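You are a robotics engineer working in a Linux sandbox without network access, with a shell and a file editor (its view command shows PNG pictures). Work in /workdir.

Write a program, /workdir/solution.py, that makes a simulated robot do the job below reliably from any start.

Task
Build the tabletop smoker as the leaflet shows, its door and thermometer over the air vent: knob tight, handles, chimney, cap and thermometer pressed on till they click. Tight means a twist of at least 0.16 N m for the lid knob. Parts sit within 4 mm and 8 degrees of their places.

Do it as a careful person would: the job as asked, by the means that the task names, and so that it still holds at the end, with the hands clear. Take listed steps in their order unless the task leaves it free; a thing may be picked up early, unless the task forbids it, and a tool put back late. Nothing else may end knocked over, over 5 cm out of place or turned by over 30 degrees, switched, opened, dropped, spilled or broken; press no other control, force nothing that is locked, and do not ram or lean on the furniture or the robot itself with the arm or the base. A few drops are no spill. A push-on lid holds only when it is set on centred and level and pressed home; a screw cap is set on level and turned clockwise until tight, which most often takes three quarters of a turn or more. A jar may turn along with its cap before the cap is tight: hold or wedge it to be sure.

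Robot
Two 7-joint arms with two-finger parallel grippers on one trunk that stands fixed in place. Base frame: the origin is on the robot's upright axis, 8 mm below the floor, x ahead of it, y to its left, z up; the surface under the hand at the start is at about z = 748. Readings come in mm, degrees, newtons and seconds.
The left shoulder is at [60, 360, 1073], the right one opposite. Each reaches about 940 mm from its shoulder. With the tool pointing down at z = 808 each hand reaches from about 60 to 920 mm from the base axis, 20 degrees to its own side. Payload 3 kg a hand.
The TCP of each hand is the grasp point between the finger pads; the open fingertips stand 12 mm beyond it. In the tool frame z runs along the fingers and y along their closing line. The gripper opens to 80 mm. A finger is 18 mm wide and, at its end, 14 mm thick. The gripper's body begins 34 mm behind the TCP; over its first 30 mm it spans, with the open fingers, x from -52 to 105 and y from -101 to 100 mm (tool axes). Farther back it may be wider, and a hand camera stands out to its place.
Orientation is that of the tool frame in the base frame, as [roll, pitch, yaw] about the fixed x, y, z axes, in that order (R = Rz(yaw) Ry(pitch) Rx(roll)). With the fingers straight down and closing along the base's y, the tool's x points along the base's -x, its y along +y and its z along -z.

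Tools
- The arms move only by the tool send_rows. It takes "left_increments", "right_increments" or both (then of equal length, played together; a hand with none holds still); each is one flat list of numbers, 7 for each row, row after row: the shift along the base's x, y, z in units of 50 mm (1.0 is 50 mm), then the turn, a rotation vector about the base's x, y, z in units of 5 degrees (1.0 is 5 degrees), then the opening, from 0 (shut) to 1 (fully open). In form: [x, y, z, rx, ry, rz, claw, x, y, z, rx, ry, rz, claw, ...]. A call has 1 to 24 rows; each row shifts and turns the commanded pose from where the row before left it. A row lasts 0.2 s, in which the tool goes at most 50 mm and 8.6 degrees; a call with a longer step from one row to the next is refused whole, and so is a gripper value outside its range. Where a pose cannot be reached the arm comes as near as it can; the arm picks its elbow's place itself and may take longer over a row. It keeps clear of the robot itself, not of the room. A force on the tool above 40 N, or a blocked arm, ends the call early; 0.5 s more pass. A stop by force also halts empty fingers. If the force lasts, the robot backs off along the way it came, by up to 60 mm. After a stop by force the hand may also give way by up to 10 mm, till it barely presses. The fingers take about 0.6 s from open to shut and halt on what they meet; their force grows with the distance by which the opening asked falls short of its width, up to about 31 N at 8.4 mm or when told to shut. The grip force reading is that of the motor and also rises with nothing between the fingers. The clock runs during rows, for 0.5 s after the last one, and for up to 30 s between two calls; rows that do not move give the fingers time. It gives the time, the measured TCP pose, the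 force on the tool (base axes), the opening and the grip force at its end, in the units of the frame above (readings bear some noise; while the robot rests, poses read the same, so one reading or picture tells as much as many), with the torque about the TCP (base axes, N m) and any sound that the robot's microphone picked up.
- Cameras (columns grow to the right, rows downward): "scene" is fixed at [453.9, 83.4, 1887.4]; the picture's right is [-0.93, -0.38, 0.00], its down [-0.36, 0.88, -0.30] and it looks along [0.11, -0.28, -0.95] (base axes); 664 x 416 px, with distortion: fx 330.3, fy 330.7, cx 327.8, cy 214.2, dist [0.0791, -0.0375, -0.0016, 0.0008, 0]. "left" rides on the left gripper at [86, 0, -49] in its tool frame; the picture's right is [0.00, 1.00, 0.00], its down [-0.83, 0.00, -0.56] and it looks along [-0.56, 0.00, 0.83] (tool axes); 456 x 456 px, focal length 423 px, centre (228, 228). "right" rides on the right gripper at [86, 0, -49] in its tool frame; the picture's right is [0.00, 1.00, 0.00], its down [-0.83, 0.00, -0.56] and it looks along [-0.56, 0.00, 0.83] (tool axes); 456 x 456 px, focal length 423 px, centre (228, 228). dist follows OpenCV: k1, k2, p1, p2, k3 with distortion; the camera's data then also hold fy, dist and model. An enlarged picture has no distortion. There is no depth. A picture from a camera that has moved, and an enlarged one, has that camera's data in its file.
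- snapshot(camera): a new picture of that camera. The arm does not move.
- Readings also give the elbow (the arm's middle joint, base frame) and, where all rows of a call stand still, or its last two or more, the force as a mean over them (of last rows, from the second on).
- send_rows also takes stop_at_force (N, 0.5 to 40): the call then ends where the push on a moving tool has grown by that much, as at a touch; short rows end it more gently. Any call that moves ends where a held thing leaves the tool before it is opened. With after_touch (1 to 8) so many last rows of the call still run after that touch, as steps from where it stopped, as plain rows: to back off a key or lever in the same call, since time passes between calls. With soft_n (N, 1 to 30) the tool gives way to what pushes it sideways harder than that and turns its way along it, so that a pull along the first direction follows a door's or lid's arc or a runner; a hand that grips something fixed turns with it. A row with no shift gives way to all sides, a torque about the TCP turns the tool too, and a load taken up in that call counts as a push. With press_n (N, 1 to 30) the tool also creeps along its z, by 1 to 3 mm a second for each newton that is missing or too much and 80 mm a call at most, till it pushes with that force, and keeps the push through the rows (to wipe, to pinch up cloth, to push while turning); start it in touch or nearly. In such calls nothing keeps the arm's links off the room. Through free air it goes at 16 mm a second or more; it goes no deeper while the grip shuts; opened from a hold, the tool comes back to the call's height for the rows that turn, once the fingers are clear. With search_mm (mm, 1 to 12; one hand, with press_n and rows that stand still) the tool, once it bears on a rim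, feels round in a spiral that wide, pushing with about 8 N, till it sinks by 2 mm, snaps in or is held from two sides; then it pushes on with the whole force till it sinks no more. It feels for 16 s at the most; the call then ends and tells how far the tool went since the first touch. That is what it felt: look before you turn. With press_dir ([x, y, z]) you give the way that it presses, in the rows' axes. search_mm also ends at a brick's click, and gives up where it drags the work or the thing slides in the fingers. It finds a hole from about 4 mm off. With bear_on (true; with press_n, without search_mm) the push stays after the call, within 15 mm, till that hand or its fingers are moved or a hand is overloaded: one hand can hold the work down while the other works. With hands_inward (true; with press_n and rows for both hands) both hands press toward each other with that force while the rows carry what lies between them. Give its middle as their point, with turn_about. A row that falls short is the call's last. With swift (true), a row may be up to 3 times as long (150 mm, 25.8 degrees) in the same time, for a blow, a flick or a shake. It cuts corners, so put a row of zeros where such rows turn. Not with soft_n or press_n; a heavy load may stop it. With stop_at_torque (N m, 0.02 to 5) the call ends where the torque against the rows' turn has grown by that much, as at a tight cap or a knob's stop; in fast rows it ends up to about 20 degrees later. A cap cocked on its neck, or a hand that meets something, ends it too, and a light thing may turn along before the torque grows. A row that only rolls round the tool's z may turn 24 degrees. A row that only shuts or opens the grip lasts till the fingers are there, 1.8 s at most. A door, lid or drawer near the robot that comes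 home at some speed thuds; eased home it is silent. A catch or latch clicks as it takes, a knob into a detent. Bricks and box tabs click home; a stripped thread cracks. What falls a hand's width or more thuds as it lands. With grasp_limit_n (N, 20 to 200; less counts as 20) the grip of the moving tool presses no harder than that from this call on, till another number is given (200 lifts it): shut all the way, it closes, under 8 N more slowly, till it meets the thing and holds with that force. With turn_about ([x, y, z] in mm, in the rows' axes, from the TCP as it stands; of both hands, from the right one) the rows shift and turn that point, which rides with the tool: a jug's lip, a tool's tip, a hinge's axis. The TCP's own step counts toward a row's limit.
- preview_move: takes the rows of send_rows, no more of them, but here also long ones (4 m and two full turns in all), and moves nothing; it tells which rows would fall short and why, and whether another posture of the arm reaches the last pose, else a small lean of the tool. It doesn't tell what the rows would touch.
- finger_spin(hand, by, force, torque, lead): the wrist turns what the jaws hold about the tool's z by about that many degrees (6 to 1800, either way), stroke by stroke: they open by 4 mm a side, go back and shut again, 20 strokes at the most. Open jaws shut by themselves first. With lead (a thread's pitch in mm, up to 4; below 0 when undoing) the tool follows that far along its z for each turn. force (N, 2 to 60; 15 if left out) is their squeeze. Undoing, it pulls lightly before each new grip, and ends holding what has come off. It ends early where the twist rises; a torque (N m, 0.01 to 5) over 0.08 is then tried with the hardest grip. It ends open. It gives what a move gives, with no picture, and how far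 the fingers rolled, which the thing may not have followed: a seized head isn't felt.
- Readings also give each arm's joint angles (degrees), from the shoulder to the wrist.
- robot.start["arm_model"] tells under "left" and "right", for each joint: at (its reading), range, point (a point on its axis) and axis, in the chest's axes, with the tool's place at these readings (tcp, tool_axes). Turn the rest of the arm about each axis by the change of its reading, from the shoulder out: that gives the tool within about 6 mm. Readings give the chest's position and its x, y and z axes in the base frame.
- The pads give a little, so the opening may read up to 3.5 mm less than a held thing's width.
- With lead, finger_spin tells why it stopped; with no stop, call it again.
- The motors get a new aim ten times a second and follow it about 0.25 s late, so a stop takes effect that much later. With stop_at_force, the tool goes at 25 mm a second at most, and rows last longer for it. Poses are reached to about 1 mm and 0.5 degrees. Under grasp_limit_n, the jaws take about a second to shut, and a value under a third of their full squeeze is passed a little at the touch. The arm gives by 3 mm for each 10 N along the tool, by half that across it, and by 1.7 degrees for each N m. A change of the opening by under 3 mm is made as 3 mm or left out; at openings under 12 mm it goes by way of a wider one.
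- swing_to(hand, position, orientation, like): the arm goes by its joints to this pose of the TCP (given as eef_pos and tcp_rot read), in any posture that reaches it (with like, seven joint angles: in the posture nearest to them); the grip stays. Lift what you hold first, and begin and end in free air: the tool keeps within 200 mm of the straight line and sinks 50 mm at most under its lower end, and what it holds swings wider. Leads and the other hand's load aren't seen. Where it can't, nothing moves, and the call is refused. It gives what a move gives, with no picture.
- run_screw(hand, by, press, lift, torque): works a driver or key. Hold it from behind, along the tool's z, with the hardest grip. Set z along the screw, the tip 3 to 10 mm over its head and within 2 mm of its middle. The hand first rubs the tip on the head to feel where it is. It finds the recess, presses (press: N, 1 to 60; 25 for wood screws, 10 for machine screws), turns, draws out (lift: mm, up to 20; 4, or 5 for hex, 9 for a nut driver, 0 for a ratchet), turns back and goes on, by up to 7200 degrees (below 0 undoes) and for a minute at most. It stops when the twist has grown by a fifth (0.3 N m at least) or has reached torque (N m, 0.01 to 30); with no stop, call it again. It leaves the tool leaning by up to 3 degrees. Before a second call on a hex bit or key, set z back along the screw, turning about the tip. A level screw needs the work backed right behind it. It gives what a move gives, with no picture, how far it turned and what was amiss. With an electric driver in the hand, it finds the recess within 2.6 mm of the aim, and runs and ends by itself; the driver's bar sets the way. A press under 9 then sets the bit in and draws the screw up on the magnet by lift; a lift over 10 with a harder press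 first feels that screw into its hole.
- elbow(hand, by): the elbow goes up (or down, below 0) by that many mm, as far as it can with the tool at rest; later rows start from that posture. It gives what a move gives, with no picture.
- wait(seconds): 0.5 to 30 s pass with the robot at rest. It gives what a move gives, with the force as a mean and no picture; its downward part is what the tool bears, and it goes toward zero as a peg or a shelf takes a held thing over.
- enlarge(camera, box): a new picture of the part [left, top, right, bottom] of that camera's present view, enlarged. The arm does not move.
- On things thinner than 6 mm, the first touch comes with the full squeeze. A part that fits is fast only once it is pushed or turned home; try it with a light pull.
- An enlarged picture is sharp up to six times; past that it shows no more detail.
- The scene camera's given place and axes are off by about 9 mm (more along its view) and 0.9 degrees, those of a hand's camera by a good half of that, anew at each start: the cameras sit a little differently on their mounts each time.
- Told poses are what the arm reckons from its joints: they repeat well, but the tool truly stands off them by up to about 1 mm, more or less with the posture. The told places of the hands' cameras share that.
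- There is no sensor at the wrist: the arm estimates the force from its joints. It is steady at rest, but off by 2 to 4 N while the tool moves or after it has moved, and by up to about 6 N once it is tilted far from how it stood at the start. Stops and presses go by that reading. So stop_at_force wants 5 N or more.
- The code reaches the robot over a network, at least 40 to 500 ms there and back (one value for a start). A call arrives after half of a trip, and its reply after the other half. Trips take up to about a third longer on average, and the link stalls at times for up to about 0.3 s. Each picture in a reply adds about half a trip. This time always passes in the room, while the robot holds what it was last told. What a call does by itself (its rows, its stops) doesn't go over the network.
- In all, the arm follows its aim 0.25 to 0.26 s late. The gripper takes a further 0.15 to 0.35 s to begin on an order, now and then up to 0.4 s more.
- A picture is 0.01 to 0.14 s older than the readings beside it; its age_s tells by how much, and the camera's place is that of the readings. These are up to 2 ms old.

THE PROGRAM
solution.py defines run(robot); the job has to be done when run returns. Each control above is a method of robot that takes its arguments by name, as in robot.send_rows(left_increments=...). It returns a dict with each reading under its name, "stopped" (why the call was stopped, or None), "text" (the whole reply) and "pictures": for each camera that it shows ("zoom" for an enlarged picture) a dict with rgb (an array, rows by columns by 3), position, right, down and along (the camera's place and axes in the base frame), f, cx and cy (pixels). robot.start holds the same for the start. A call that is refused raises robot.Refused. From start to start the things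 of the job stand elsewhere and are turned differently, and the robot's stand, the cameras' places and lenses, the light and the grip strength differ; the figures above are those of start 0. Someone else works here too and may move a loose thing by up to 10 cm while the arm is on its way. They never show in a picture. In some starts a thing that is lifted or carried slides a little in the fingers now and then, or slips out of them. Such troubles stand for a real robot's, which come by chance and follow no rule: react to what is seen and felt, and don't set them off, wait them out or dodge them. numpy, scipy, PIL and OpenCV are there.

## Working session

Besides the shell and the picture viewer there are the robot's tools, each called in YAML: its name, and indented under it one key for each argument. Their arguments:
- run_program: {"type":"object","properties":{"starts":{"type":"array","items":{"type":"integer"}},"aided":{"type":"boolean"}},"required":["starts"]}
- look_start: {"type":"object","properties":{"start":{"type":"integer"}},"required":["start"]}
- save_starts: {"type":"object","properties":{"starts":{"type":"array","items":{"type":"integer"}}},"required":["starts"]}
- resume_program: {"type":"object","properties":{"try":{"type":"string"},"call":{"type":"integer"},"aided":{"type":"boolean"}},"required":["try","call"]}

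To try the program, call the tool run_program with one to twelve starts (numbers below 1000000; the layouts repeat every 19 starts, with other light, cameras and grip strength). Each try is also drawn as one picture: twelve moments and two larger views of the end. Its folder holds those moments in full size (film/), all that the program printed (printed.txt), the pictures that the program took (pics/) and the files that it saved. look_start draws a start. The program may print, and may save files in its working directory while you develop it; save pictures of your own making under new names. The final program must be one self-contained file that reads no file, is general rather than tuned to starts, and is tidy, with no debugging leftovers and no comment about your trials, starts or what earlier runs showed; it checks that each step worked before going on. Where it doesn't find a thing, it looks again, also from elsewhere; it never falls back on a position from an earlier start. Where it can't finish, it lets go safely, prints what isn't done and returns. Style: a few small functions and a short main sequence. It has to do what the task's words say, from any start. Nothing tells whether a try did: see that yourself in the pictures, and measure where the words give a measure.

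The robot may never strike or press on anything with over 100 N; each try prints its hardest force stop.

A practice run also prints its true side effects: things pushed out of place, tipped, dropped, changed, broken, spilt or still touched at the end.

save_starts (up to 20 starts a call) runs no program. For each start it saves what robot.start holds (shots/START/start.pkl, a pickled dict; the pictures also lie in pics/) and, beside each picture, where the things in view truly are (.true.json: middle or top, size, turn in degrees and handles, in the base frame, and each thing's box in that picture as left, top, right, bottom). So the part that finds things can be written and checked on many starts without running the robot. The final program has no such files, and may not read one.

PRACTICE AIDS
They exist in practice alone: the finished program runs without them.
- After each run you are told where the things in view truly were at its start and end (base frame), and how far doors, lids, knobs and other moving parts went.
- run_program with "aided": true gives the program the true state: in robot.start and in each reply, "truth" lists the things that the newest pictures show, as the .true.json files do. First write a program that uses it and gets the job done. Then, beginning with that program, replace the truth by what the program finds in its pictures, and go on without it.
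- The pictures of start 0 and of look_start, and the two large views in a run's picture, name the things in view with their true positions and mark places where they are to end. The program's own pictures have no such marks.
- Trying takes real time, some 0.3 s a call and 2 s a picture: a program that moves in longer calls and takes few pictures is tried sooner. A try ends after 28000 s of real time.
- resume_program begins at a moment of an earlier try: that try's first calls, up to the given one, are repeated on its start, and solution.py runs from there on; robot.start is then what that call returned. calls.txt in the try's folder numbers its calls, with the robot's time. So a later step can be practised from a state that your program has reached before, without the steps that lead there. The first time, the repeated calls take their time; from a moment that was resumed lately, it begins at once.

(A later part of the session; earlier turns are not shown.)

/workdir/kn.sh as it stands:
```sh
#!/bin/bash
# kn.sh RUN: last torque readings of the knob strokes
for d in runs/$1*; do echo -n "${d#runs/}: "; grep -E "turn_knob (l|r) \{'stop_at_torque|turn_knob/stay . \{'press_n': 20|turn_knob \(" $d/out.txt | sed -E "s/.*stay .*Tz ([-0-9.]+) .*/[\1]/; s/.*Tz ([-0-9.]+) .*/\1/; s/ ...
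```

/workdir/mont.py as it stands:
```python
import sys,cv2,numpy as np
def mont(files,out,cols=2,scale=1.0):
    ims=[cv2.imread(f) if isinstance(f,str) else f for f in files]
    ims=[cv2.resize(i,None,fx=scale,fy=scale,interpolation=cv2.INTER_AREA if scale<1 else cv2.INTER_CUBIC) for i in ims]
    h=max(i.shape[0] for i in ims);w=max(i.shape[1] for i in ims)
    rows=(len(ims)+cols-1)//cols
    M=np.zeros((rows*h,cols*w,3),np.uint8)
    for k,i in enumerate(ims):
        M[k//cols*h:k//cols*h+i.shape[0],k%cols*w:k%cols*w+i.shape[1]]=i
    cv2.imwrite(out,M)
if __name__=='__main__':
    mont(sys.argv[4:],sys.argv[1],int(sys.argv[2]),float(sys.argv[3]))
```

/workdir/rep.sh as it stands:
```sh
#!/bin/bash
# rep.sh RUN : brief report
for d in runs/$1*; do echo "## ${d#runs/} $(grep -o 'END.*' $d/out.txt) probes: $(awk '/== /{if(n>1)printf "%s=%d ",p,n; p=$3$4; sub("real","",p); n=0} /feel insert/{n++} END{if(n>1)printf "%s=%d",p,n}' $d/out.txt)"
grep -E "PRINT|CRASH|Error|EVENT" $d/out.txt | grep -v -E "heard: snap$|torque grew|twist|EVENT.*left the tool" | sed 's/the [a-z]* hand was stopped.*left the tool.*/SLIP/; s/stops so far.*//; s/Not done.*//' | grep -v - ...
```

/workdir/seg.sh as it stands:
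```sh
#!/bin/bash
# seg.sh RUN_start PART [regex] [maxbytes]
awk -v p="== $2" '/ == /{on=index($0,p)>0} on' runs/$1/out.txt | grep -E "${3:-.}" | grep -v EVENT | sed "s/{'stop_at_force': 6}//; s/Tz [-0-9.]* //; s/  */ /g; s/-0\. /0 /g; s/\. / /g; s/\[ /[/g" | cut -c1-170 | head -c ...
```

run_program:
  starts: [100,101,102,103,104,105,106,107]

```text
start 100: the program ran to its end; ended at 2141 s after 1117 calls; force stops 0; side effects: none; picture: runs/031_start100/film.png
truly, at the start (base frame, mm): fire bowl middle [725.0, 119.0, 791.0], turned -67.0 degrees; charcoal basket middle [499.0, 231.0, 762.0], turned -75.0 degrees; hickory chunk middle [494.0, 46.0, 759.0], turned 154.0 degrees; smoker barrel middle [656.0, 360.0, 807.0], turned -75.0 degrees; fire door middle [597.0, -183.0, 785.0], turned -78.0 degrees; water pan middle [714.0, -393.0, 773.0], turned 87.0 degrees; cooking grate middle [469.0, 446.0, 754.0], turned -65.0 degrees; smoker lid middle [783.0, -102.0, 776.0], turned -75.0 degrees; side handle middle [912.0, -258.0, 764.0], turned -81.0 degrees; side handle middle [920.0, -308.0, 764.0], turned -81.0 degrees; lid knob middle [767.0, -230.0, 758.0], turned -50.0 degrees; chimney middle [571.0, -53.0, 781.0], turned -78.0 degrees; chimney cap middle [583.0, -109.0, 765.0], turned -78.0 degrees; lid thermometer middle [559.0, 6.0, 777.0], turned -78.0 degrees
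truly, at the end (base frame, mm): fire bowl middle [726.0, 118.0, 791.0], turned -67.0 degrees; smoker barrel middle [719.0, 113.0, 895.0], turned -66.0 degrees; fire door middle [635.0, 77.0, 887.0], turned -66.0 degrees; smoker lid middle [724.0, 114.0, 988.0], turned -65.0 degrees; side handle middle [679.0, 219.0, 938.0], turned -67.0 degrees; side handle middle [769.0, 12.0, 938.0], turned -65.0 degrees; lid knob middle [724.0, 114.0, 1026.0], turned 66.0 degrees; chimney middle [765.0, 133.0, 1039.0], turned -65.0 degrees; chimney cap middle [765.0, 133.0, 1073.0], turned -39.0 degrees; lid thermometer middle [682.0, 95.0, 1007.0], turned -107.0 degrees; hopper middle [397.0, 639.0, 778.0], turned -75.0 degrees; skin spout middle [542.0, 659.0, 791.0], turned 93.0 degrees

start 101: the program ran to its end; ended at 1563 s after 862 calls; force stops 0; side effects: none; picture: runs/031_start101/film.png
truly, at the start (base frame, mm): fire bowl middle [726.0, -34.0, 790.0], turned -62.0 degrees; charcoal basket middle [578.0, 114.0, 762.0], turned -51.0 degrees; hickory chunk middle [509.0, 10.0, 759.0], turned -63.0 degrees; smoker barrel middle [823.0, 218.0, 807.0], turned -66.0 degrees; fire door middle [642.0, -291.0, 785.0], turned -66.0 degrees; water pan middle [743.0, -522.0, 773.0], turned 50.0 degrees; cooking grate middle [512.0, 315.0, 754.0], turned -68.0 degrees; smoker lid middle [798.0, -253.0, 776.0], turned -72.0 degrees; side handle middle [925.0, -408.0, 763.0], turned -91.0 degrees; side handle middle [925.0, -458.0, 763.0], turned -91.0 degrees; lid knob middle [729.0, -346.0, 758.0], turned -46.0 degrees; chimney middle [590.0, -169.0, 781.0], turned -66.0 degrees; chimney cap middle [613.0, -221.0, 765.0], turned -66.0 degrees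; lid thermometer middle [567.0, -113.0, 777.0], turned -66.0 degrees; parts stand middle [608.0, -210.0, 764.0], turned -66.0 degrees; hopper middle [449.0, 511.0, 778.0], turned -78.0 degrees
truly, at the end (base frame, mm): fire bowl middle [727.0, -34.0, 790.0], turned -62.0 degrees; charcoal basket middle [724.0, -36.0, 802.0], turned -66.0 degrees; smoker barrel middle [719.0, -39.0, 895.0], turned -61.0 degrees; fire door middle [639.0, -82.0, 887.0], turned -61.0 degrees; smoker lid middle [722.0, -36.0, 988.0], turned -61.0 degrees; side handle middle [669.0, 63.0, 937.0], turned -62.0 degrees; side handle middle [778.0, -135.0, 937.0], turned -61.0 degrees; lid knob middle [722.0, -36.0, 1026.0], turned 164.0 degrees; chimney middle [761.0, -14.0, 1039.0], turned -74.0 degrees; chimney cap middle [761.0, -14.0, 1073.0], turned -67.0 degrees; lid thermometer middle [682.0, -58.0, 1007.0], turned -31.0 degrees; hopper middle [449.0, 511.0, 778.0], turned -78.0 degrees; cone screen middle [568.0, 642.0, 791.0], turned 76.0 degrees; pulp bowl middle [408.0, 676.0, 766.0], turned -78.0 degrees

start 102: the program ran to its end; ended at 1461 s after 807 calls; force stops 0; side effects: none; picture: runs/031_start102/film.png
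truly, at the start (base frame, mm): fire bowl middle [747.0, -75.0, 795.0], turned -79.0 degrees; charcoal basket middle [551.0, 7.0, 766.0], turned -53.0 degrees; hickory chunk middle [518.0, -89.0, 763.0], turned -139.0 degrees; smoker barrel middle [847.0, 209.0, 811.0], turned -54.0 degrees; fire door middle [598.0, -331.0, 789.0], turned -79.0 degrees; water pan middle [778.0, -607.0, 777.0], turned -48.0 degrees; cooking grate middle [529.0, 274.0, 758.0], turned -69.0 degrees; smoker lid middle [812.0, -300.0, 780.0], turned -67.0 degrees; side handle middle [910.0, -408.0, 768.0], turned -69.0 degrees; side handle middle [927.0, -455.0, 768.0], turned -69.0 degrees; lid knob middle [675.0, -409.0, 762.0], turned 37.0 degrees; chimney middle [575.0, -200.0, 785.0], turned -79.0 degrees; chimney cap middle [586.0, -256.0, 769.0], turned -79.0 degrees; lid thermometer middle [564.0, -141.0, 781.0], turned -79.0 degrees; parts stand middle [583.0, -245.0, 768.0], turned -79.0 degrees; skin spout middle [616.0, 483.0, 795.0], turned 89.0 degrees
truly, at the end (base frame, mm): fire bowl middle [748.0, -75.0, 795.0], turned -79.0 degrees; charcoal basket middle [746.0, -76.0, 806.0], turned -85.0 degrees; hickory chunk middle [746.0, -75.0, 806.0], turned -159.0 degrees; smoker barrel middle [739.0, -77.0, 899.0], turned -79.0 degrees; fire door middle [650.0, -93.0, 891.0], turned -80.0 degrees; smoker lid middle [745.0, -76.0, 992.0], turned -79.0 degrees; side handle middle [724.0, 35.0, 942.0], turned -79.0 degrees; side handle middle [766.0, -187.0, 942.0], turned -79.0 degrees; lid knob middle [745.0, -76.0, 1030.0], turned 65.0 degrees; chimney middle [789.0, -68.0, 1043.0], turned -94.0 degrees; chimney cap middle [789.0, -68.0, 1078.0], turned -109.0 degrees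; lid thermometer middle [700.0, -85.0, 1011.0], turned -47.0 degrees; hopper middle [470.0, 472.0, 782.0], turned -79.0 degrees

start 103: the program ran to its end; ended at 1898 s after 1016 calls; force stops 0; side effects: none; picture: runs/031_start103/film.png
truly, at the start (base frame, mm): fire bowl middle [684.0, 246.0, 796.0], turned -66.0 degrees; charcoal basket middle [483.0, 334.0, 767.0], turned -88.0 degrees; hickory chunk middle [461.0, 192.0, 764.0], turned -142.0 degrees; smoker barrel middle [759.0, 481.0, 812.0], turned -71.0 degrees; fire door middle [570.0, -57.0, 790.0], turned -81.0 degrees; water pan middle [723.0, -280.0, 778.0], turned -127.0 degrees; cooking grate middle [409.0, 548.0, 759.0], turned -58.0 degrees; smoker lid middle [758.0, 25.0, 781.0], turned -61.0 degrees; side handle middle [914.0, -106.0, 768.0], turned -94.0 degrees; side handle middle [911.0, -156.0, 768.0], turned -94.0 degrees; lid knob middle [669.0, -118.0, 763.0], turned -119.0 degrees; chimney middle [550.0, 74.0, 786.0], turned -81.0 degrees; chimney cap middle [559.0, 18.0, 770.0], turned -81.0 degrees; lid thermometer middle [542.0, 134.0, 782.0], turned -81.0 degrees; parts stand middle [557.0, 30.0, 769.0], turned -81.0 degrees
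truly, at the end (base frame, mm): fire bowl middle [685.0, 245.0, 796.0], turned -66.0 degrees; smoker barrel middle [676.0, 243.0, 900.0], turned -65.0 degrees; fire door middle [593.0, 205.0, 892.0], turned -65.0 degrees; smoker lid middle [680.0, 246.0, 993.0], turned -62.0 degrees; side handle middle [634.0, 348.0, 943.0], turned -65.0 degrees; side handle middle [729.0, 143.0, 943.0], turned -66.0 degrees; lid knob middle [680.0, 246.0, 1031.0], turned -74.0 degrees; chimney middle [720.0, 267.0, 1044.0], turned -48.0 degrees; chimney cap middle [720.0, 267.0, 1078.0], turned -82.0 degrees; lid thermometer middle [640.0, 225.0, 1012.0], turned -141.0 degrees

start 104: the program ran to its end; ended at 1751 s after 857 calls; force stops 0; side effects: none; picture: runs/031_start104/film.png
truly, at the start (base frame, mm): fire bowl middle [699.0, 137.0, 785.0], turned -73.0 degrees; charcoal basket middle [501.0, 248.0, 757.0], turned -79.0 degrees; hickory chunk middle [501.0, 79.0, 754.0], turned 54.0 degrees; smoker barrel middle [807.0, 378.0, 802.0], turned -69.0 degrees; fire door middle [651.0, -146.0, 780.0], turned -54.0 degrees; water pan middle [736.0, -378.0, 768.0], turned 138.0 degrees; cooking grate middle [443.0, 461.0, 749.0], turned -63.0 degrees; smoker lid middle [782.0, -73.0, 771.0], turned -73.0 degrees; side handle middle [876.0, -208.0, 758.0], turned -73.0 degrees; side handle middle [890.0, -256.0, 758.0], turned -73.0 degrees; lid knob middle [816.0, -292.0, 753.0], turned 144.0 degrees; chimney middle [575.0, -37.0, 776.0], turned -54.0 degrees; chimney cap middle [608.0, -84.0, 760.0], turned -54.0 degrees; lid thermometer middle [541.0, 12.0, 772.0], turned -54.0 degrees; parts stand middle [601.0, -74.0, 759.0], turned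 -54.0 degrees; handle rest middle [883.0, -232.0, 746.0], turned -73.0 degrees
truly, at the end (base frame, mm): fire bowl middle [700.0, 137.0, 785.0], turned -73.0 degrees; smoker barrel middle [691.0, 135.0, 890.0], turned -72.0 degrees; fire door middle [605.0, 107.0, 882.0], turned -73.0 degrees; smoker lid middle [697.0, 138.0, 983.0], turned -71.0 degrees; side handle middle [663.0, 245.0, 932.0], turned -73.0 degrees; side handle middle [731.0, 29.0, 932.0], turned -71.0 degrees; lid knob middle [697.0, 138.0, 1021.0], turned 163.0 degrees; chimney middle [739.0, 152.0, 1034.0], turned -26.0 degrees; chimney cap middle [739.0, 152.0, 1068.0], turned -27.0 degrees; lid thermometer middle [653.0, 123.0, 1002.0], turned -59.0 degrees; hopper middle [363.0, 650.0, 773.0], turned -73.0 degrees; skin spout middle [507.0, 677.0, 786.0], turned 96.0 degrees

start 105: the program ran to its end; ended at 1693 s after 846 calls; force stops 0; side effects: none; picture: runs/031_start105/film.png
truly, at the start (base frame, mm): fire bowl middle [740.0, 60.0, 781.0], turned -80.0 degrees; charcoal basket middle [598.0, 215.0, 753.0], turned -51.0 degrees; hickory chunk middle [495.0, 119.0, 750.0], turned -12.0 degrees; smoker barrel middle [846.0, 302.0, 798.0], turned -60.0 degrees; fire door middle [595.0, -224.0, 776.0], turned -80.0 degrees; water pan middle [681.0, -417.0, 764.0], turned -116.0 degrees; cooking grate middle [543.0, 410.0, 745.0], turned -72.0 degrees; smoker lid middle [794.0, -159.0, 767.0], turned -80.0 degrees; side handle middle [916.0, -298.0, 754.0], turned -102.0 degrees; side handle middle [906.0, -347.0, 754.0], turned -102.0 degrees; lid knob middle [737.0, -262.0, 749.0], turned -84.0 degrees; chimney middle [573.0, -93.0, 772.0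], turned -80.0 degrees; chimney cap middle [583.0, -149.0, 756.0], turned -80.0 degrees; parts stand middle [581.0, -137.0, 755.0], turned -80.0 degrees; handle rest middle [911.0, -323.0, 742.0], turned -102.0 degrees
truly, at the end (base frame, mm): fire bowl middle [741.0, 60.0, 781.0], turned -81.0 degrees; smoker barrel middle [733.0, 58.0, 886.0], turned -81.0 degrees; fire door middle [643.0, 43.0, 878.0], turned -80.0 degrees; smoker lid middle [737.0, 59.0, 979.0], turned -78.0 degrees; side handle middle [720.0, 171.0, 928.0], turned -81.0 degrees; side handle middle [757.0, -52.0, 928.0], turned -80.0 degrees; lid knob middle [737.0, 59.0, 1017.0], turned -101.0 degrees; chimney middle [781.0, 68.0, 1030.0], turned -78.0 degrees; chimney cap middle [781.0, 68.0, 1064.0], turned -18.0 degrees; lid thermometer middle [692.0, 49.0, 998.0], turned -78.0 degrees; hopper middle [477.0, 615.0, 769.0], turned -80.0 degrees

start 106: the program ran to its end; ended at 1711 s after 851 calls; force stops 0; side effects: none; picture: runs/031_start106/film.png
truly, at the start (base frame, mm): fire bowl middle [700.0, -161.0, 797.0], turned -115.0 degrees; charcoal basket middle [673.0, 61.0, 768.0], turned -105.0 degrees; hickory chunk middle [552.0, 78.0, 765.0], turned 171.0 degrees; smoker barrel middle [888.0, 29.0, 813.0], turned -104.0 degrees; fire door middle [420.0, -295.0, 791.0], turned -115.0 degrees; water pan middle [384.0, -529.0, 779.0], turned -151.0 degrees; cooking grate middle [727.0, 251.0, 760.0], turned -105.0 degrees; smoker lid middle [613.0, -375.0, 782.0], turned -111.0 degrees; side handle middle [621.0, -558.0, 770.0], turned -99.0 degrees; side handle middle [614.0, -607.0, 770.0], turned -99.0 degrees; lid knob middle [326.0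, -391.0, 764.0], turned 36.0 degrees; chimney middle [477.0, -176.0, 787.0], turned -115.0 degrees; chimney cap middle [453.0, -228.0, 771.0], turned -115.0 degrees; lid thermometer middle [504.0, -122.0, 783.0], turned -115.0 degrees; parts stand middle [458.0, -217.0, 770.0], turned -115.0 degrees; handle rest middle [617.0, -583.0, 757.0], turned -99.0 degrees
truly, at the end (base frame, mm): fire bowl middle [700.0, -162.0, 797.0], turned -114.0 degrees; smoker barrel middle [691.0, -158.0, 901.0], turned -115.0 degrees; fire door middle [609.0, -118.0, 893.0], turned -116.0 degrees; smoker lid middle [695.0, -159.0, 994.0], turned -114.0 degrees; side handle middle [744.0, -58.0, 944.0], turned 65.0 degrees; side handle middle [648.0, -262.0, 944.0], turned -115.0 degrees; lid knob middle [695.0, -159.0, 1033.0], turned 142.0 degrees; chimney middle [736.0, -177.0, 1046.0], turned -114.0 degrees; chimney cap middle [736.0, -177.0, 1080.0], turned -108.0 degrees; lid thermometer middle [653.0, -140.0, 1014.0], turned -99.0 degrees

start 107: the program ran to its end; ended at 1654 s after 820 calls; force stops 0; side effects: none; picture: runs/031_start107/film.png
truly, at the start (base frame, mm): fire bowl middle [729.0, 30.0, 799.0], turned -72.0 degrees; charcoal basket middle [513.0, 140.0, 771.0], turned -72.0 degrees; hickory chunk middle [482.0, 18.0, 768.0], turned 86.0 degrees; smoker barrel middle [663.0, 277.0, 816.0], turned -72.0 degrees; fire door middle [610.0, -241.0, 794.0], turned -72.0 degrees; water pan middle [693.0, -387.0, 782.0], turned 50.0 degrees; cooking grate middle [472.0, 352.0, 763.0], turned -62.0 degrees; smoker lid middle [813.0, -179.0, 785.0], turned -72.0 degrees; side handle middle [899.0, -338.0, 772.0], turned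 -62.0 degrees; side handle middle [922.0, -383.0, 772.0], turned -62.0 degrees; lid knob middle [830.0, -456.0, 767.0], turned -177.0 degrees; chimney middle [572.0, -114.0, 790.0], turned -72.0 degrees; chimney cap middle [589.0, -168.0, 774.0], turned -72.0 degrees; lid thermometer middle [555.0, -56.0, 786.0], turned -72.0 degrees; parts stand middle [586.0, -157.0, 773.0], turned -72.0 degrees; skin spout middle [534.0, 569.0, 800.0], turned 96.0 degrees
truly, at the end (base frame, mm): fire bowl middle [730.0, 30.0, 799.0], turned -73.0 degrees; smoker barrel middle [720.0, 27.0, 904.0], turned -73.0 degrees; fire door middle [633.0, 0.0, 896.0], turned -73.0 degrees; smoker lid middle [726.0, 29.0, 997.0], turned -71.0 degrees; side handle middle [691.0, 137.0, 946.0], turned -74.0 degrees; side handle middle [759.0, -79.0, 946.0], turned -72.0 degrees; lid knob middle [726.0, 29.0, 1035.0], turned -161.0 degrees; chimney middle [769.0, 44.0, 1048.0], turned -116.0 degrees; chimney cap middle [769.0, 44.0, 1082.0], turned -74.0 degrees; lid thermometer middle [683.0, 14.0, 1016.0], turned -54.0 degrees; hopper middle [391.0, 542.0, 787.0], turned -72.0 degrees; skin spout middle [534.0, 569.0, 800.0], turned 96.0 degrees; cone screen middle [498.0, 684.0, 800.0], turned 81.0 degrees; pulp bowl middle [335.0, 703.0, 775.0], turned -72.0 degrees
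```

```bash
cd /workdir && ./rep.sh 031 200 14 | head -c 7000; ./kn.sh 031 | head -c 2000
```

```text
## 031_start100 END real 3945 cpu 384 rss 561 probes: lefthandle=2 
963|549 PRINT knob: the knob is not where it was expected
1140|630 PRINT knob: the knob is not where it was expected
1328|715 PRINT knob: the knob is not where it was expected
2135|1116 PRINT The smoker is built.
## 031_start101 END real 3032 cpu 258 rss 422 probes: 
1556|860 PRINT The smoker is built.
## 031_start102 END real 3029 cpu 242 rss 413 probes: 
1455|806 PRINT The smoker is built.
## 031_start103 END real 3432 cpu 309 rss 495 probes: 
158|71 PRINT basket: the basket is not where it was expected
904|483 PRINT pan: the pan had to be set down for another grasp
1893|1015 PRINT The smoker is built.
## 031_start104 END real 3389 cpu 260 rss 435 probes: 
1743|855 PRINT The smoker is built.
## 031_start105 END real 3291 cpu 255 rss 429 probes: 
1685|844 PRINT The smoker is built.
## 031_start106 END real 3413 cpu 252 rss 433 probes: 
1704|849 PRINT The smoker is built.
## 031_start107 END real 3273 cpu 253 rss 430 probes: 
1646|818 PRINT The smoker is built.
031_start100: | [-.06] -.17 -.18 .06 -.07 -.1 =280F | [-.08] -.02 -.07 -.04 -.17 -.08 =280F | [.06] -.08 -.18 -.13 .09 -.14 =280F | [-.18] .02 =14T | [-.02] -.12 =27T | [-.09] -.04 =1T | [.01] -.11 =1T | 
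031_start101: .04 -.06 -.06 -.08 =280F | [.01] -.06 -.04 -.1 -.08 .02 =280F | [-.04] -.19 -.07 .0 -.08 .07 =280F | [.03] -.01 -.02 -.1 -.03 .06 =280F | [-.03] .02 =45T | [-.02] .04 =4T | [-.04] .05 =5T | 
031_start102: .23 -.15 =280F | [-.07] -.15 -.18 -.07 -.21 -.14 =280F | [-.04] -.1 -.02 -.15 -.12 -.05 =280F | [-.03] -.25 -.22 -.14 -.07 -.19 =280F | [-.07] -.03 =42T | [.02] -.09 =5T | [-.06] -.04 =8T | 
031_start103: =247T | [-.09] .04 -.12 .02 -.01 .03 =280F | [-.04] -.22 .22 =70T | [.09] .02 -.02 -.04 -.04 .13 =281F | [.02] -.07 -.2 .06 =158T | [-.05] -.08 .1 =125T | [-.05] .06 =4T | [-.12] .02 =11T | 
031_start104: .09 -.01 .03 -.01 .1 =280F | [-.08] .12 =12T | [-.02] .21 .12 -.09 -.07 .06 =280F | [-.1] -.07 -.06 .04 -.07 .01 =280F | [.16] .05 .05 .1 -.34 -.03 =256T | [-.15] .0 =11T | [.15] .02 =17T | 
031_start105: | [-.19] -.01 -.15 -.07 -.15 -.04 =280F | [-.32] .02 =27T | [.03] -.18 -.16 -.16 -.12 -.18 =280F | [-.23] .02 -.04 -.14 .07 .06 =280F | [-.03] -.09 =13T | [-.14] -.09 =4T | [-.22] .04 =6T | 
031_start106:  .04 -.05 .06 .19 .18 =280F | [-.04] .0 .01 .03 .08 .14 =281F | [.26] .17 .16 .11 .05 .22 =280F | [.05] .18 -.17 .07 =133T | [.08] .03 .18 -.18 .22 =192T | [-.01] .1 =11T | [-.02] .18 =3T | 
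031_start107: 80F | [.16] -.03 .19 =75T | [.12] .09 .07 .06 .24 .1 =280F | [.2] .12 .07 .1 .12 .12 =280F | [.13] .17 .01 .16 .15 .16 =280F | [.17] .17 .27 .08 .25 =229T | [.21] .2 =21T | [.22] .28 =16T | 
```

View /workdir/runs/031_start100/film.png

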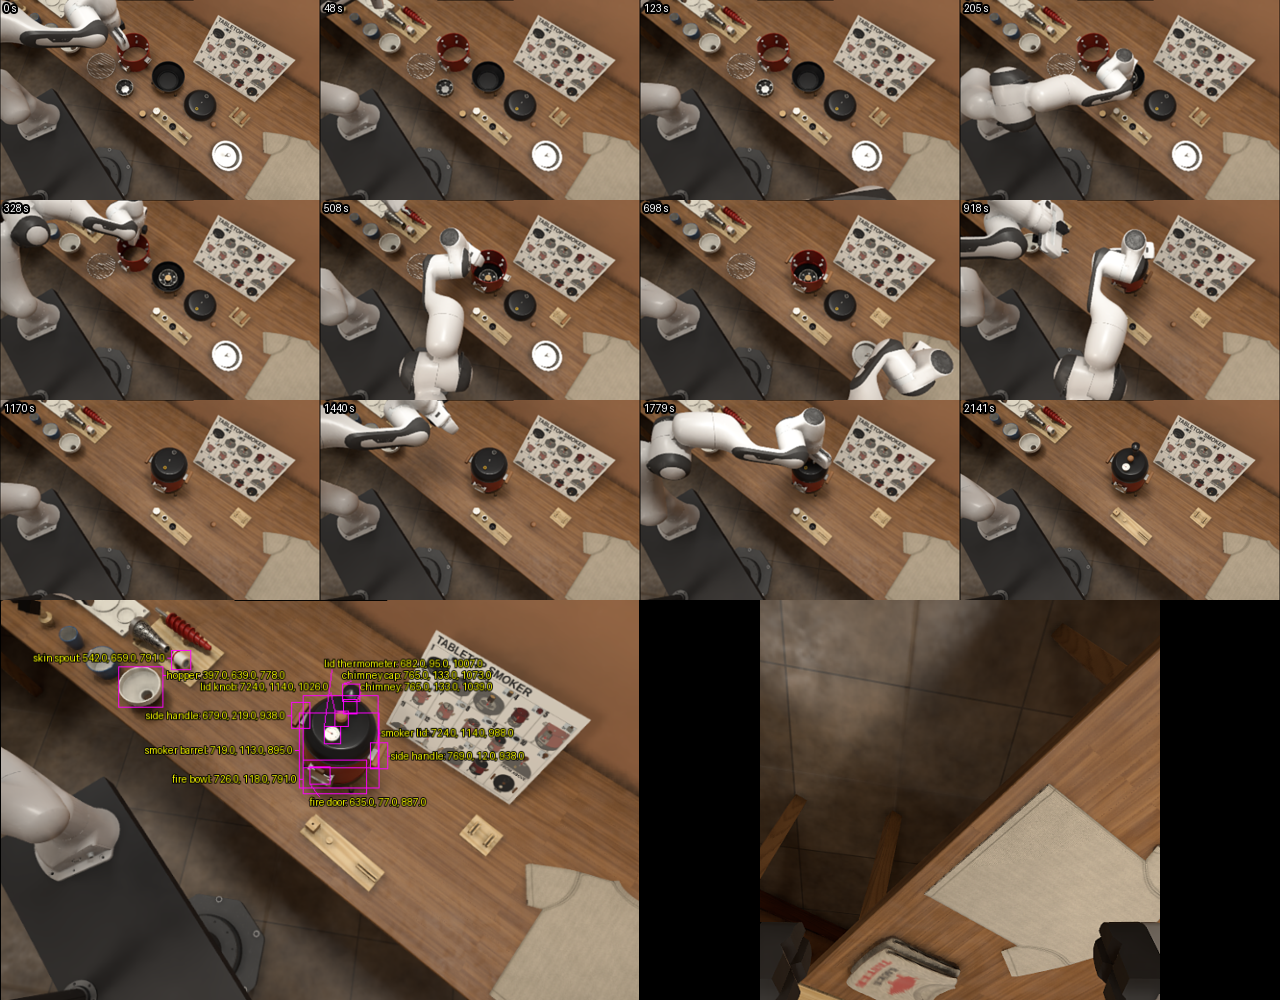

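```bash
cd /workdir && ./seg.sh 031_start100 knob "fit#|HOLD|ANCHOR|choose|IN |PRINT|FOUND|find" 3500; grep -n "FOUND\|find" runs/031_start100/out.txt | head -20 | cut -c1-200
```

```text
937|534 choose_grasp right grip 0 tilt 18 lean 18/18 final True seated True j3 13.2
942|537 fit#69 locate LID [87] by [0.2 -0.2 0.5 0.1 0.1 0 ] at [723.9 116.2 955.5 24.6] score [0.4]
948|540 fit#70 locate KNOB [88] by [1.6 2 0.4 0 0 0 ] at [769.8 -226.8 740.6 0 ] score [0.42]
960|547 fit#71 locate KNOB [88, 89] by [0 0 0 0 0 0.] at [769.8 -226.8 740.6 0 ] score [0.42, 0.04]
963|549 PRINT knob: the knob is not where it was expected
1073|612 review FOUND knob [767.8 -228.8 757.4] tilt 1
1073|612 choose_grasp right grip 0 tilt 18 lean 17/18 final True seated True j3 19.8
1118|618 fit#72 locate LID [110] by [-0.4 -0.1 0.7 0.1 0.1 0.1] at [723.5 116.1 956.2 24.7] score [0.4]
1124|621 fit#73 locate KNOB [111] by [3.4 0.8 0.4 0 0 -2.9] at [770.9 -228 740.9 0 ] score [0.42]
1136|628 fit#74 locate KNOB [111, 112] by [0 0 0 0 0 -0.] at [770.9 -228 740.9 0 ] score [0.42, -0.02]
1140|630 PRINT knob: the knob is not where it was expected
1258|696 review FOUND knob [768.5 -228.6 756.6] tilt 1
1258|696 choose_grasp right grip 0 tilt -18 lean 18/18 final True seated True j3 0.6
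1307|703 fit#75 locate LID [133] by [-0.4 0 0.2 0.1 0.1 0 ] at [723.1 116.1 956.5 24.8] score [0.41]
1313|706 fit#76 locate KNOB [134] by [0.8 2.2 0.4 0 0 2.6] at [769 -226.1 740 2.6] score [0.41]
1325|713 fit#77 locate KNOB [134, 135] by [0 0 0 0 0 0.] at [769 -226.1 740 2.6] score [0.41, 0.05]
1328|715 PRINT knob: the knob is not where it was expected
1440|779 review FOUND knob [768 -228.9 757.3] tilt 1
1440|779 choose_grasp right grip 0 tilt -18 lean 18/18 final True seated True j3 0.5
1489|786 fit#78 locate LID [156] by [-0.1 0 0.2 0.1 0.1 -0.1] at [723 116.2 956.7 24.6] score [0.4]
1495|789 fit#79 locate KNOB [157] by [1.1 2.3 0.5 0 0.1 0.1] at [769.3 -226.4 740.8 2.7] score [0.42]
1506|795 fit#80 locate KNOB [157, 158] by [3.2 -3.7 5.4 -2 -0.6 -3.9] at [772.5 -230.1 746.2 -1.2] score [0.41, 0.21]
1538|817 fit#81 host LID [156, 159, 161] by [0 0 0.1 0 0 0.1] at [723 116.2 956.8 24.7] score [0.4, 0.01, 0.02]
1538|817 fit#82 held KNOB [159, 160] by [-0.5 -1.8 -0.9 -4.6 0.6 0.3] at [722.8 113.3 1038.1 114.9] score [-0.01, 0.35]
1538|817 ANCHOR [1.2 -4.6 3.1] angle 75
1538|817 line_up HOLD knob [-1.4 1.2 -0.9 2.5 4 0.2]
1547|824 insert IN knob [-0.4 1.4 5.6 -0.6 0 0.1]
1562|831 fit#83 locate LID [162] by [0.6 -1.1 0.1 0 0.1 0.1] at [723.5 115.1 956.9 24.8] score [0.39]
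1873|963 fit#84 locate BARREL [163] by [0.7 -1.4 -0.1 0 0 -0.3] at [723 117.7 829.6 24.2] score [0.36]
1873|963 fit#85 locate BARREL [163] by [0 0 -0.1 0 0 0 ] at [723 117.7 829.5 24.2] score [0.36]
1881|966 fit#86 locate LID [164] by [-2.5 2.1 -1 0 0.1 3.7] at [721.8 115.9 955.7 28.2] score [0.41]
1881|966 fit#87 locate LID [164] by [0.7 -0.4 -0.8 -0.1 -0.1 0 ] at [722.5 115.5 954.9 28.2] score [0.41]
1906|978 fit#88 locate LID [165] by [-0.6 -1 -0.4 0 -0.1 0.6] at [721.8 114.5 954.6 24.9] score [0.4]
1906|978 fit#89 locate LID [165] by [0.1 0 -0.1 0 0 0 ] at [721.9 114.5 954.4 24.9] score [0.39]
292:1073|612   review FOUND knob [ 767.8 -228.8  757.4] tilt 1
304:1258|696   review FOUND knob [ 768.5 -228.6  756.6] tilt 1
316:1440|779   review FOUND knob [ 768.  -228.9  757.3] tilt 1
```

```bash
cd /workdir && export OMP_NUM_THREADS=1 OPENBLAS_NUM_THREADS=1 && cat ss.py sf.py | head -c 3000; python3 ss.py "031_start100:[88,89,112,135,158,159]" 3 400
```

```text
"""ss.py "RUN:[shot idx];..." cols size : raw shots with known things drawn"""
from vt import *
ims=[]
for a in sys.argv[1].split(';'):
    run,idx=a.split(':'); S,D=dev(run)
    for i in eval(idx):
        p=D['shots'][i]; print(i,p['tag'],p['cam'],p['call'])
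        ims.append(draw(S[i],[Body(globals()[n],P) for n,P in p['things'].values()] if 'draw' in sys.argv else [],size=int(sys.argv[3]),crop=False,label=f"{run[9:]} s{i}"))
show(ims,int(sys.argv[2]))
"""sf.py RUN "[fit idx]" cols size [full] [last] : overlays of logged fits"""
from vt import *
ims=[]
for spec in sys.argv[1].split(';'):
    r,idx=spec.split(':'); S,D=dev(r)
    for k in eval(idx):
        f=D['fits'][k]; b=Body(globals()[f['shape']],f['pose'])
        for i in f['shots'][-1 if 'last' in sys.argv else 0:]: ims.append(draw(S[i],[b],B(f['others']),int(sys.argv[3]),'full' not in sys.argv,f"{r.split('start')[1]} #{k} s{i} {f['who']} {f['shape']}"))
show(ims,int(sys.argv[2]))
88 knob:holding/take/inspect right 540
89 knob:__enter__/holding/take right 547
112 knob:__enter__/holding/take right 628
135 knob:__enter__/holding/take right 713
158 knob:__enter__/holding/take right 795
159 knob:insert/line_up/line_up right 813
```

View /workdir/pics/a.png

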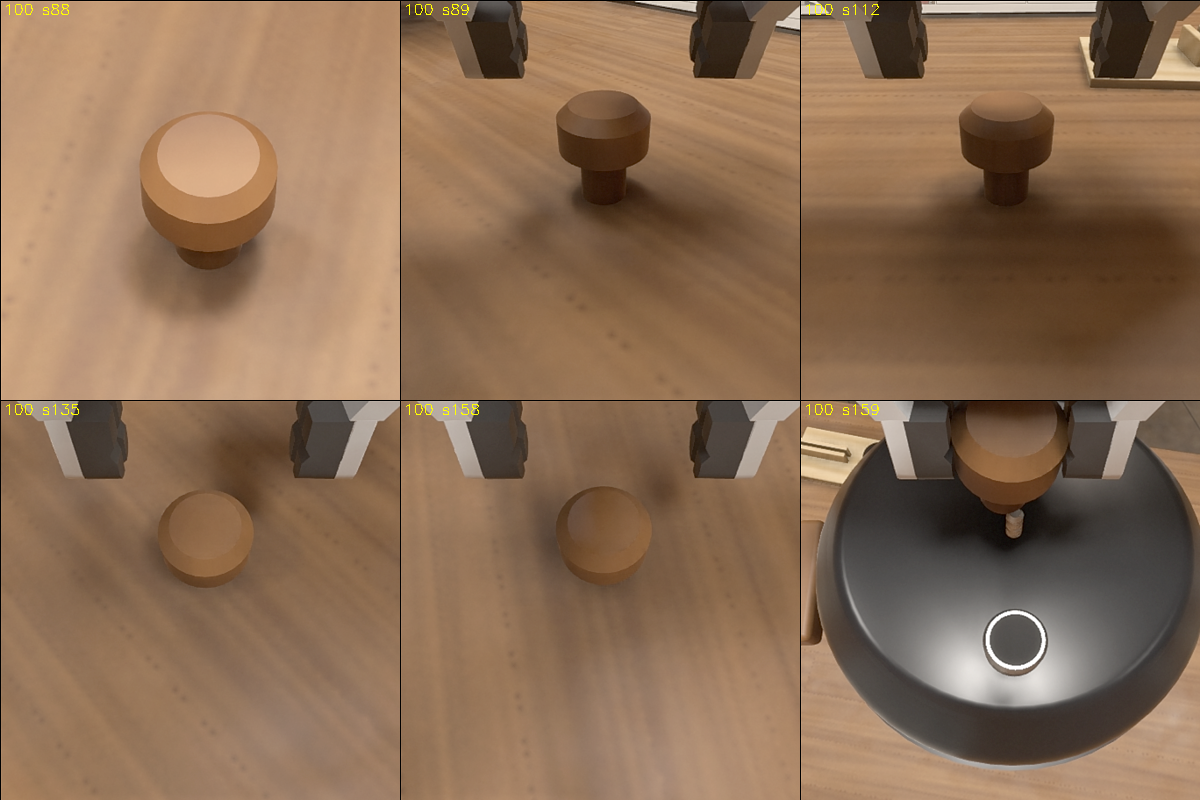

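```bash
cd /workdir && export OMP_NUM_THREADS=1 OPENBLAS_NUM_THREADS=1 && for s in 100 101 102 103 104 105 106 107; do echo -n "$s: "; grep ANCHOR runs/031_start$s/out.txt | sed 's/.*ANCHOR //; s/ angle.*//; s/  */ /g' | tr '\n' ' ' | cut -c1-260; echo; done; head -12 runs/031_start100/out.txt | cut -c1-250; grep -E "HOLD" runs/031_start100/out.txt | cut -c1-100; python3 sf.py "031_start100:[70,71,74,77]" 4 320 ; cat vt.py | head -c 3000
```

```text
100: [-2. 0.4 -0.3] [-2.2 0.1 -0.7] [-1.2 0.8 -0.9] [ 1.4 -1.8 2.7] [ 3.5 -4.2 1.5] [ 2.8 -4.1 1.4] [ 2.4 -3.1 2.9] [ 2.6 -1.5 2.3] [-0.1 3. -2.8] [ 1.9 -1.2 2.6] [ 1.2 -4.6 3.1] [-1.4 1.8 -0.6] [-1.3 0.6 -1. ] [-2.2 0.5 0.7] 

101: [-0.4 2.1 -0.4] [0.3 0.7 0.3] [0.3 0.3 0.1] [0.6 1. 0.3] [0.4 0.4 0.1] [-0.3 0.9 0.5] [-0.6 1.2 0.1] [-0.6 0.5 0.5] [0.7 1. 0.3] [ 1.3 -0.6 0.3] [ 1.2 -3.4 1.1] [-0.1 -0.2 0.7] [ 0.7 -2.4 0.1] 

102: [-0.6 -0.2 -0.5] [-0.3 -0.1 -0.3] [0.4 0.2 0.2] [-0.1 0.4 -0.6] [-0.1 0.3 -0.7] [ 0.1 0.8 -0.4] [-0.7 0.2 -0.6] [-0.3 0.3 -0. ] [-0.2 0.6 -0.5] [ 0.5 -1.5 -0.8] [-0.6 -2.2 0.1] [-0.6 -0.2 -0.8] [ 0.2 -1.7 0.7] 

103: [-0.6 -0.4 -0. ] [-0.9 -0.8 0. ] [-0.3 -0.5 -0.7] [0.6 0.9 0.4] [0.6 0.1 0.1] [0.5 0.7 0.9] [-0.9 -0.8 -0.3] [-1.1 -1. -0.2] [-0.7 -0.7 -0.5] [-0.6 1.7 -0.2] [-0.7 1.6 0.2] [-0.3 0.5 -0.6] [-1.3 0.1 0.8] 

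104: [ 0.2 -1.5 0.4] [ 0.6 -1.2 0.4] [ 0.5 -0.8 0.5] [-0.6 0.7 0.3] [-0.1 0.7 0.2] [-0.1 1.2 0.2] [0.2 0.8 0.1] [-0.5 -1.3 0.9] [-0.3 1.2 -0.2] [ 0.1 -1.6 0.3] [-0.4 1.6 0.5] [ 0.8 -0.2 -0.1] [ 0.6 -0.5 0.5] 

105: [-0.2 -0.1 0.4] [-0.5 0.1 -0. ] [-0.2 0.9 -0.1] [0.5 0.7 0.3] [0.3 0.4 0. ] [-0.2 0.4 0.5] [0.3 0.7 0.1] [-1.4 -0.1 0. ] [ 0.4 0.5 -0.1] [-0. -1.3 0.1] [ 0. 1.9 -0. ] [ 0.2 -0.3 -0.5] [ 0.3 -1.7 0.7] 

106: [-1.2 -1.6 0.2] [-1.1 -1.9 0.2] [0.2 2.6 1. ] [0.8 1.4 1.2] [-0.8 -0.6 -0. ] [-0.6 -1.1 -0.3] [-1.1 -2.4 -0.3] [0.7 0.7 1.4] [-0.4 -1.5 -0.4] [ 0.3 4.9 -0.2] [-1.1 -3.5 0.2] [-1.3 -1. 0.7] [-1.2 -1.6 1.9] 

107: [-0.1 -1.2 -0.3] [ 0.4 -0.7 -0.5] [ 0.2 -0.7 -0.6] [-1.2 0.2 0.1] [-0.6 -0.8 -0.3] [-1.3 0.3 0.5] [-0.8 0.2 -0.1] [ 0.2 -0.6 -0.2] [-1.2 0.1 -0.1] [-0.1 -1.6 0.4] [ 0.8 2. -0.2] [ 1.2 -0.3 -1. ] [-0.5 -2.1 1.1] 

88|51   survey table 740.4 lens [array([-2.9,  4.1,  3.5, -0.2, -0.5, -0. ]), array([-3.4, -0.4, -3.2,  0.3,  0.7,  0.2])] missing set() rss 416
88|51 == basket real 737 cpu 173
88|51   is_seated False [-161.2  192.2  -39.5    0.1    0.   -21.4]
88|51   choose_grasp left grip 0 tilt 0 lean 0/0 final True seated True j3 12.2
128|54    . fit_part/bring/use r swing_to [ 390.3 -590.2 1200.2] F [0.  0.  0.9] Tz 0.0 w 43.9
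136|58   fit#0 locate BOWL [16] by [-0.4 -0.  -0.2 -0.   0.2  0.8] at [721.8 117.9 740.9  23.8] score [0.33]
143|61   fit#1 locate BASKET [17] by [ 0.1 -0.3 -0.  -0.  -0.   0. ] at [498.7 231.4 741.2   1.6] score [0.25]
150|63    . reach/feel/follow l {'stop_at_force': 6} [456.9 206.1 815.4] F [-1.  -2.1  1.6] Tz 0.02 w 22.4
150|63   feel reach off [-0.5  0.1  0.2]
154|68   fit#2 locate BASKET [17, 18] by [ 0.2  0.2  0.3  0.  -0.   1.6] at [498.9 231.6 741.5   3.1] score [0.25, 0.25]
159|72    . reach/feel/follow l {'stop_at_force': 6} [458.6 205.7 780.6] F [-0.3 -0.9  0.2] Tz -0.12 w 22.4
159|72   feel reach off [0.4 0.6 0.1]
184|90   line_up HOLD basket [ 0.3 -1.3 -0.2 -0.   0.3 -0.2]
276|144   line_up HOLD chunk [ 0.2  1.   1.4  1.3  0.1 -0.1]
348|190   line_up HOLD barrel [ 2.2 -1.  -1.3  0.3 -0.8  2.1]
434|242   line_up HOLD door [-0.5 -4.5  1.  -0.2 -0.2  0.3]
515|292   line_up HOLD left handle [ 3.8 -4.4 -1.3 -2.7 -0.9  1.5]
532|308   line_up HOLD left handle [ 3.4 -5.2 -1.2 -3.7 -1.1  1.1]
641|363   line_up HOLD right handle [ 1.2 -5.3 -1.1 -1.  -1.2 -3.3]
737|417   line_up HOLD pan [ 1.8 -2.5 -2.5  0.5 -0.6  0.7]
831|469   line_up HOLD grate [ 0.2 -1.8  0.1 -1.   0.2 -0.1]
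919|523   line_up HOLD lid [-1.6 -3.3 -5.6 -0.3 -0.2 -1.8]
1538|817   line_up HOLD knob [-1.4  1.2 -0.9  2.5  4.   0.2]
1958|1012   line_up HOLD chimney [ 0.1  0.8  0.2 -0.  -0.1  0. ]
2034|1057   line_up HOLD cap [ 0.1  0.   0.2  0.3 -0.2  0. ]
2105|1099   line_up HOLD thermometer [-0.3 -0.3 -6.6 -0.2  0.1  0.3]
import glob,pickle,sys,time
exec(''.join(open(f).read() for f in sorted(glob.glob('/workdir/src/*.py'))))
from mont import mont
np.set_printoptions(precision=2,suppress=True,linewidth=170)
def T(p,R): M=np.eye(4); M[:3,:3]=R; M[:3,3]=p; return M
def told(p): return T(p['position'],Rotation.from_matrix(np.transpose([p['right'],p['down'],p['along']])).as_matrix())
def mounts(n):
    st=pickle.load(open(f'/workdir/shots/{n%19}/start.pkl','rb'))
    return {h:inv(frame(*st[h+'_eef_pos'],*st[h+'_tcp_rot']))@told(st['pictures'][h]) for h in ('left','right')}
def load(run,lens=None):
    d=glob.glob(f'/workdir/runs/{run}')[0]; n=int(d.split('start')[1]); L=pickle.load(open(d+'/log.pkl','rb'))
    lens=lens or {h:Lens(m,np.eye(4)) for h,m in mounts(n).items()}
    S=[]
    for i,p in enumerate(L):
        if p['cam']=='scene': continue
        s=Shot(p,lens[p['cam']],p.get('w',{}).get(p['cam'],80)); s.tag=p.get('tag'); s.cam=p['cam']; s.p=p; s.i=i; S.append(s)
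    return S,lens
def lens0():
    C=pickle.load(open('/workdir/cal0.pkl','rb')); return {h:Lens(m,frame(*C[h][:6])) for h,m in mounts(0).items()}
LEAFLET = Shape(Box(1, 210, (0, 297), at=frame(pitch=30)))
NAMES=dict(bowl=(BOWL,3.2),basket=(BASKET,0),chunk=(CHUNK,0),barrel=(BARREL,-5.5),door=(DOOR,0),pan=(PAN,0),grate=(GRATE,0),lid=(LID,0),handle=(HANDLE,0),knob=(KNOB,0),chimney=(CHIMNEY,0),cap=(CAP,0),thermometer=(THERMOMETER,0),stand=(STAND,0),rest=(REST,0),leaflet=(LEAFLET,96))
FULL='fire bowl,charcoal basket,hickory chunk,smoker barrel,fire door,water pan,cooking grate,smoker lid,side handle,lid knob,chimney,chimney cap,lid thermometer,parts stand,handle rest,leaflet'.split(',')
def bodies(tr):
    W={}
    for x in tr:
        n=x['name'].split()[-1]
        if x['name'] in FULL:
            sh,dx=NAMES[n]; b=Body(sh,frame(*x['centre'][:2],x['foot_top_z'][0],yaw=x['yaw']+90)@frame(-dx))
            if n in W and n in('handle','leaflet') and norm(W[n].middle-b.middle)>5: n+='2'
            W[n]=b
    return W
def truth(run): return bodies(pickle.load(open(glob.glob(f'/workdir/runs/{run}')[0]+'/truth.pkl','rb')))
RUNS=[f'015_start{n}' for n in(1,2,3,4)]+[f'016_start{n}' for n in(8,9,11,13,14,15,17,19)]
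def draw(s,bs,others=(),size=456,crop=True,label='',flip=True):
    px=[s.project(s.outline(b,[o for o in list(others)+list(bs)])[0]) for b in bs]
    px=np.vstack(px) if px else np.zeros((0,2))
    c,r=((px.max(0)+px.min(0))/2,np.ptp(px,axis=0).max()/2*1.12+6) if crop and len(px) else (s.size/2,s.size[0]/2)
    k=size/2/r*(-1 if flip else 1); M=np.array([[k,0,size/2-k*c[0]],[0,k,size/2-k*c[1]]])
    im=cv2.warpAffine(s.rgb[...,::-1].copy(),M,(size,size),flags=cv2.INTER_CUBIC); im=(255*(im/255.)**.7).astype(np.uint8)
    for q in px@M[:,:2].T+M[:,2]: cv2.circle(im,tuple(np.int32(q*16)),10,(0,255,0),-1,cv2.LINE_AA,4)
    cv2.putText(im,str(label),(3,14),0,.5,(0,255,255)); return im
def show(ims,cols=4): mont(ims,'/workdir/pics/a.png',cols)
def dev(run):
    """shots (each with the lens of its time;
```

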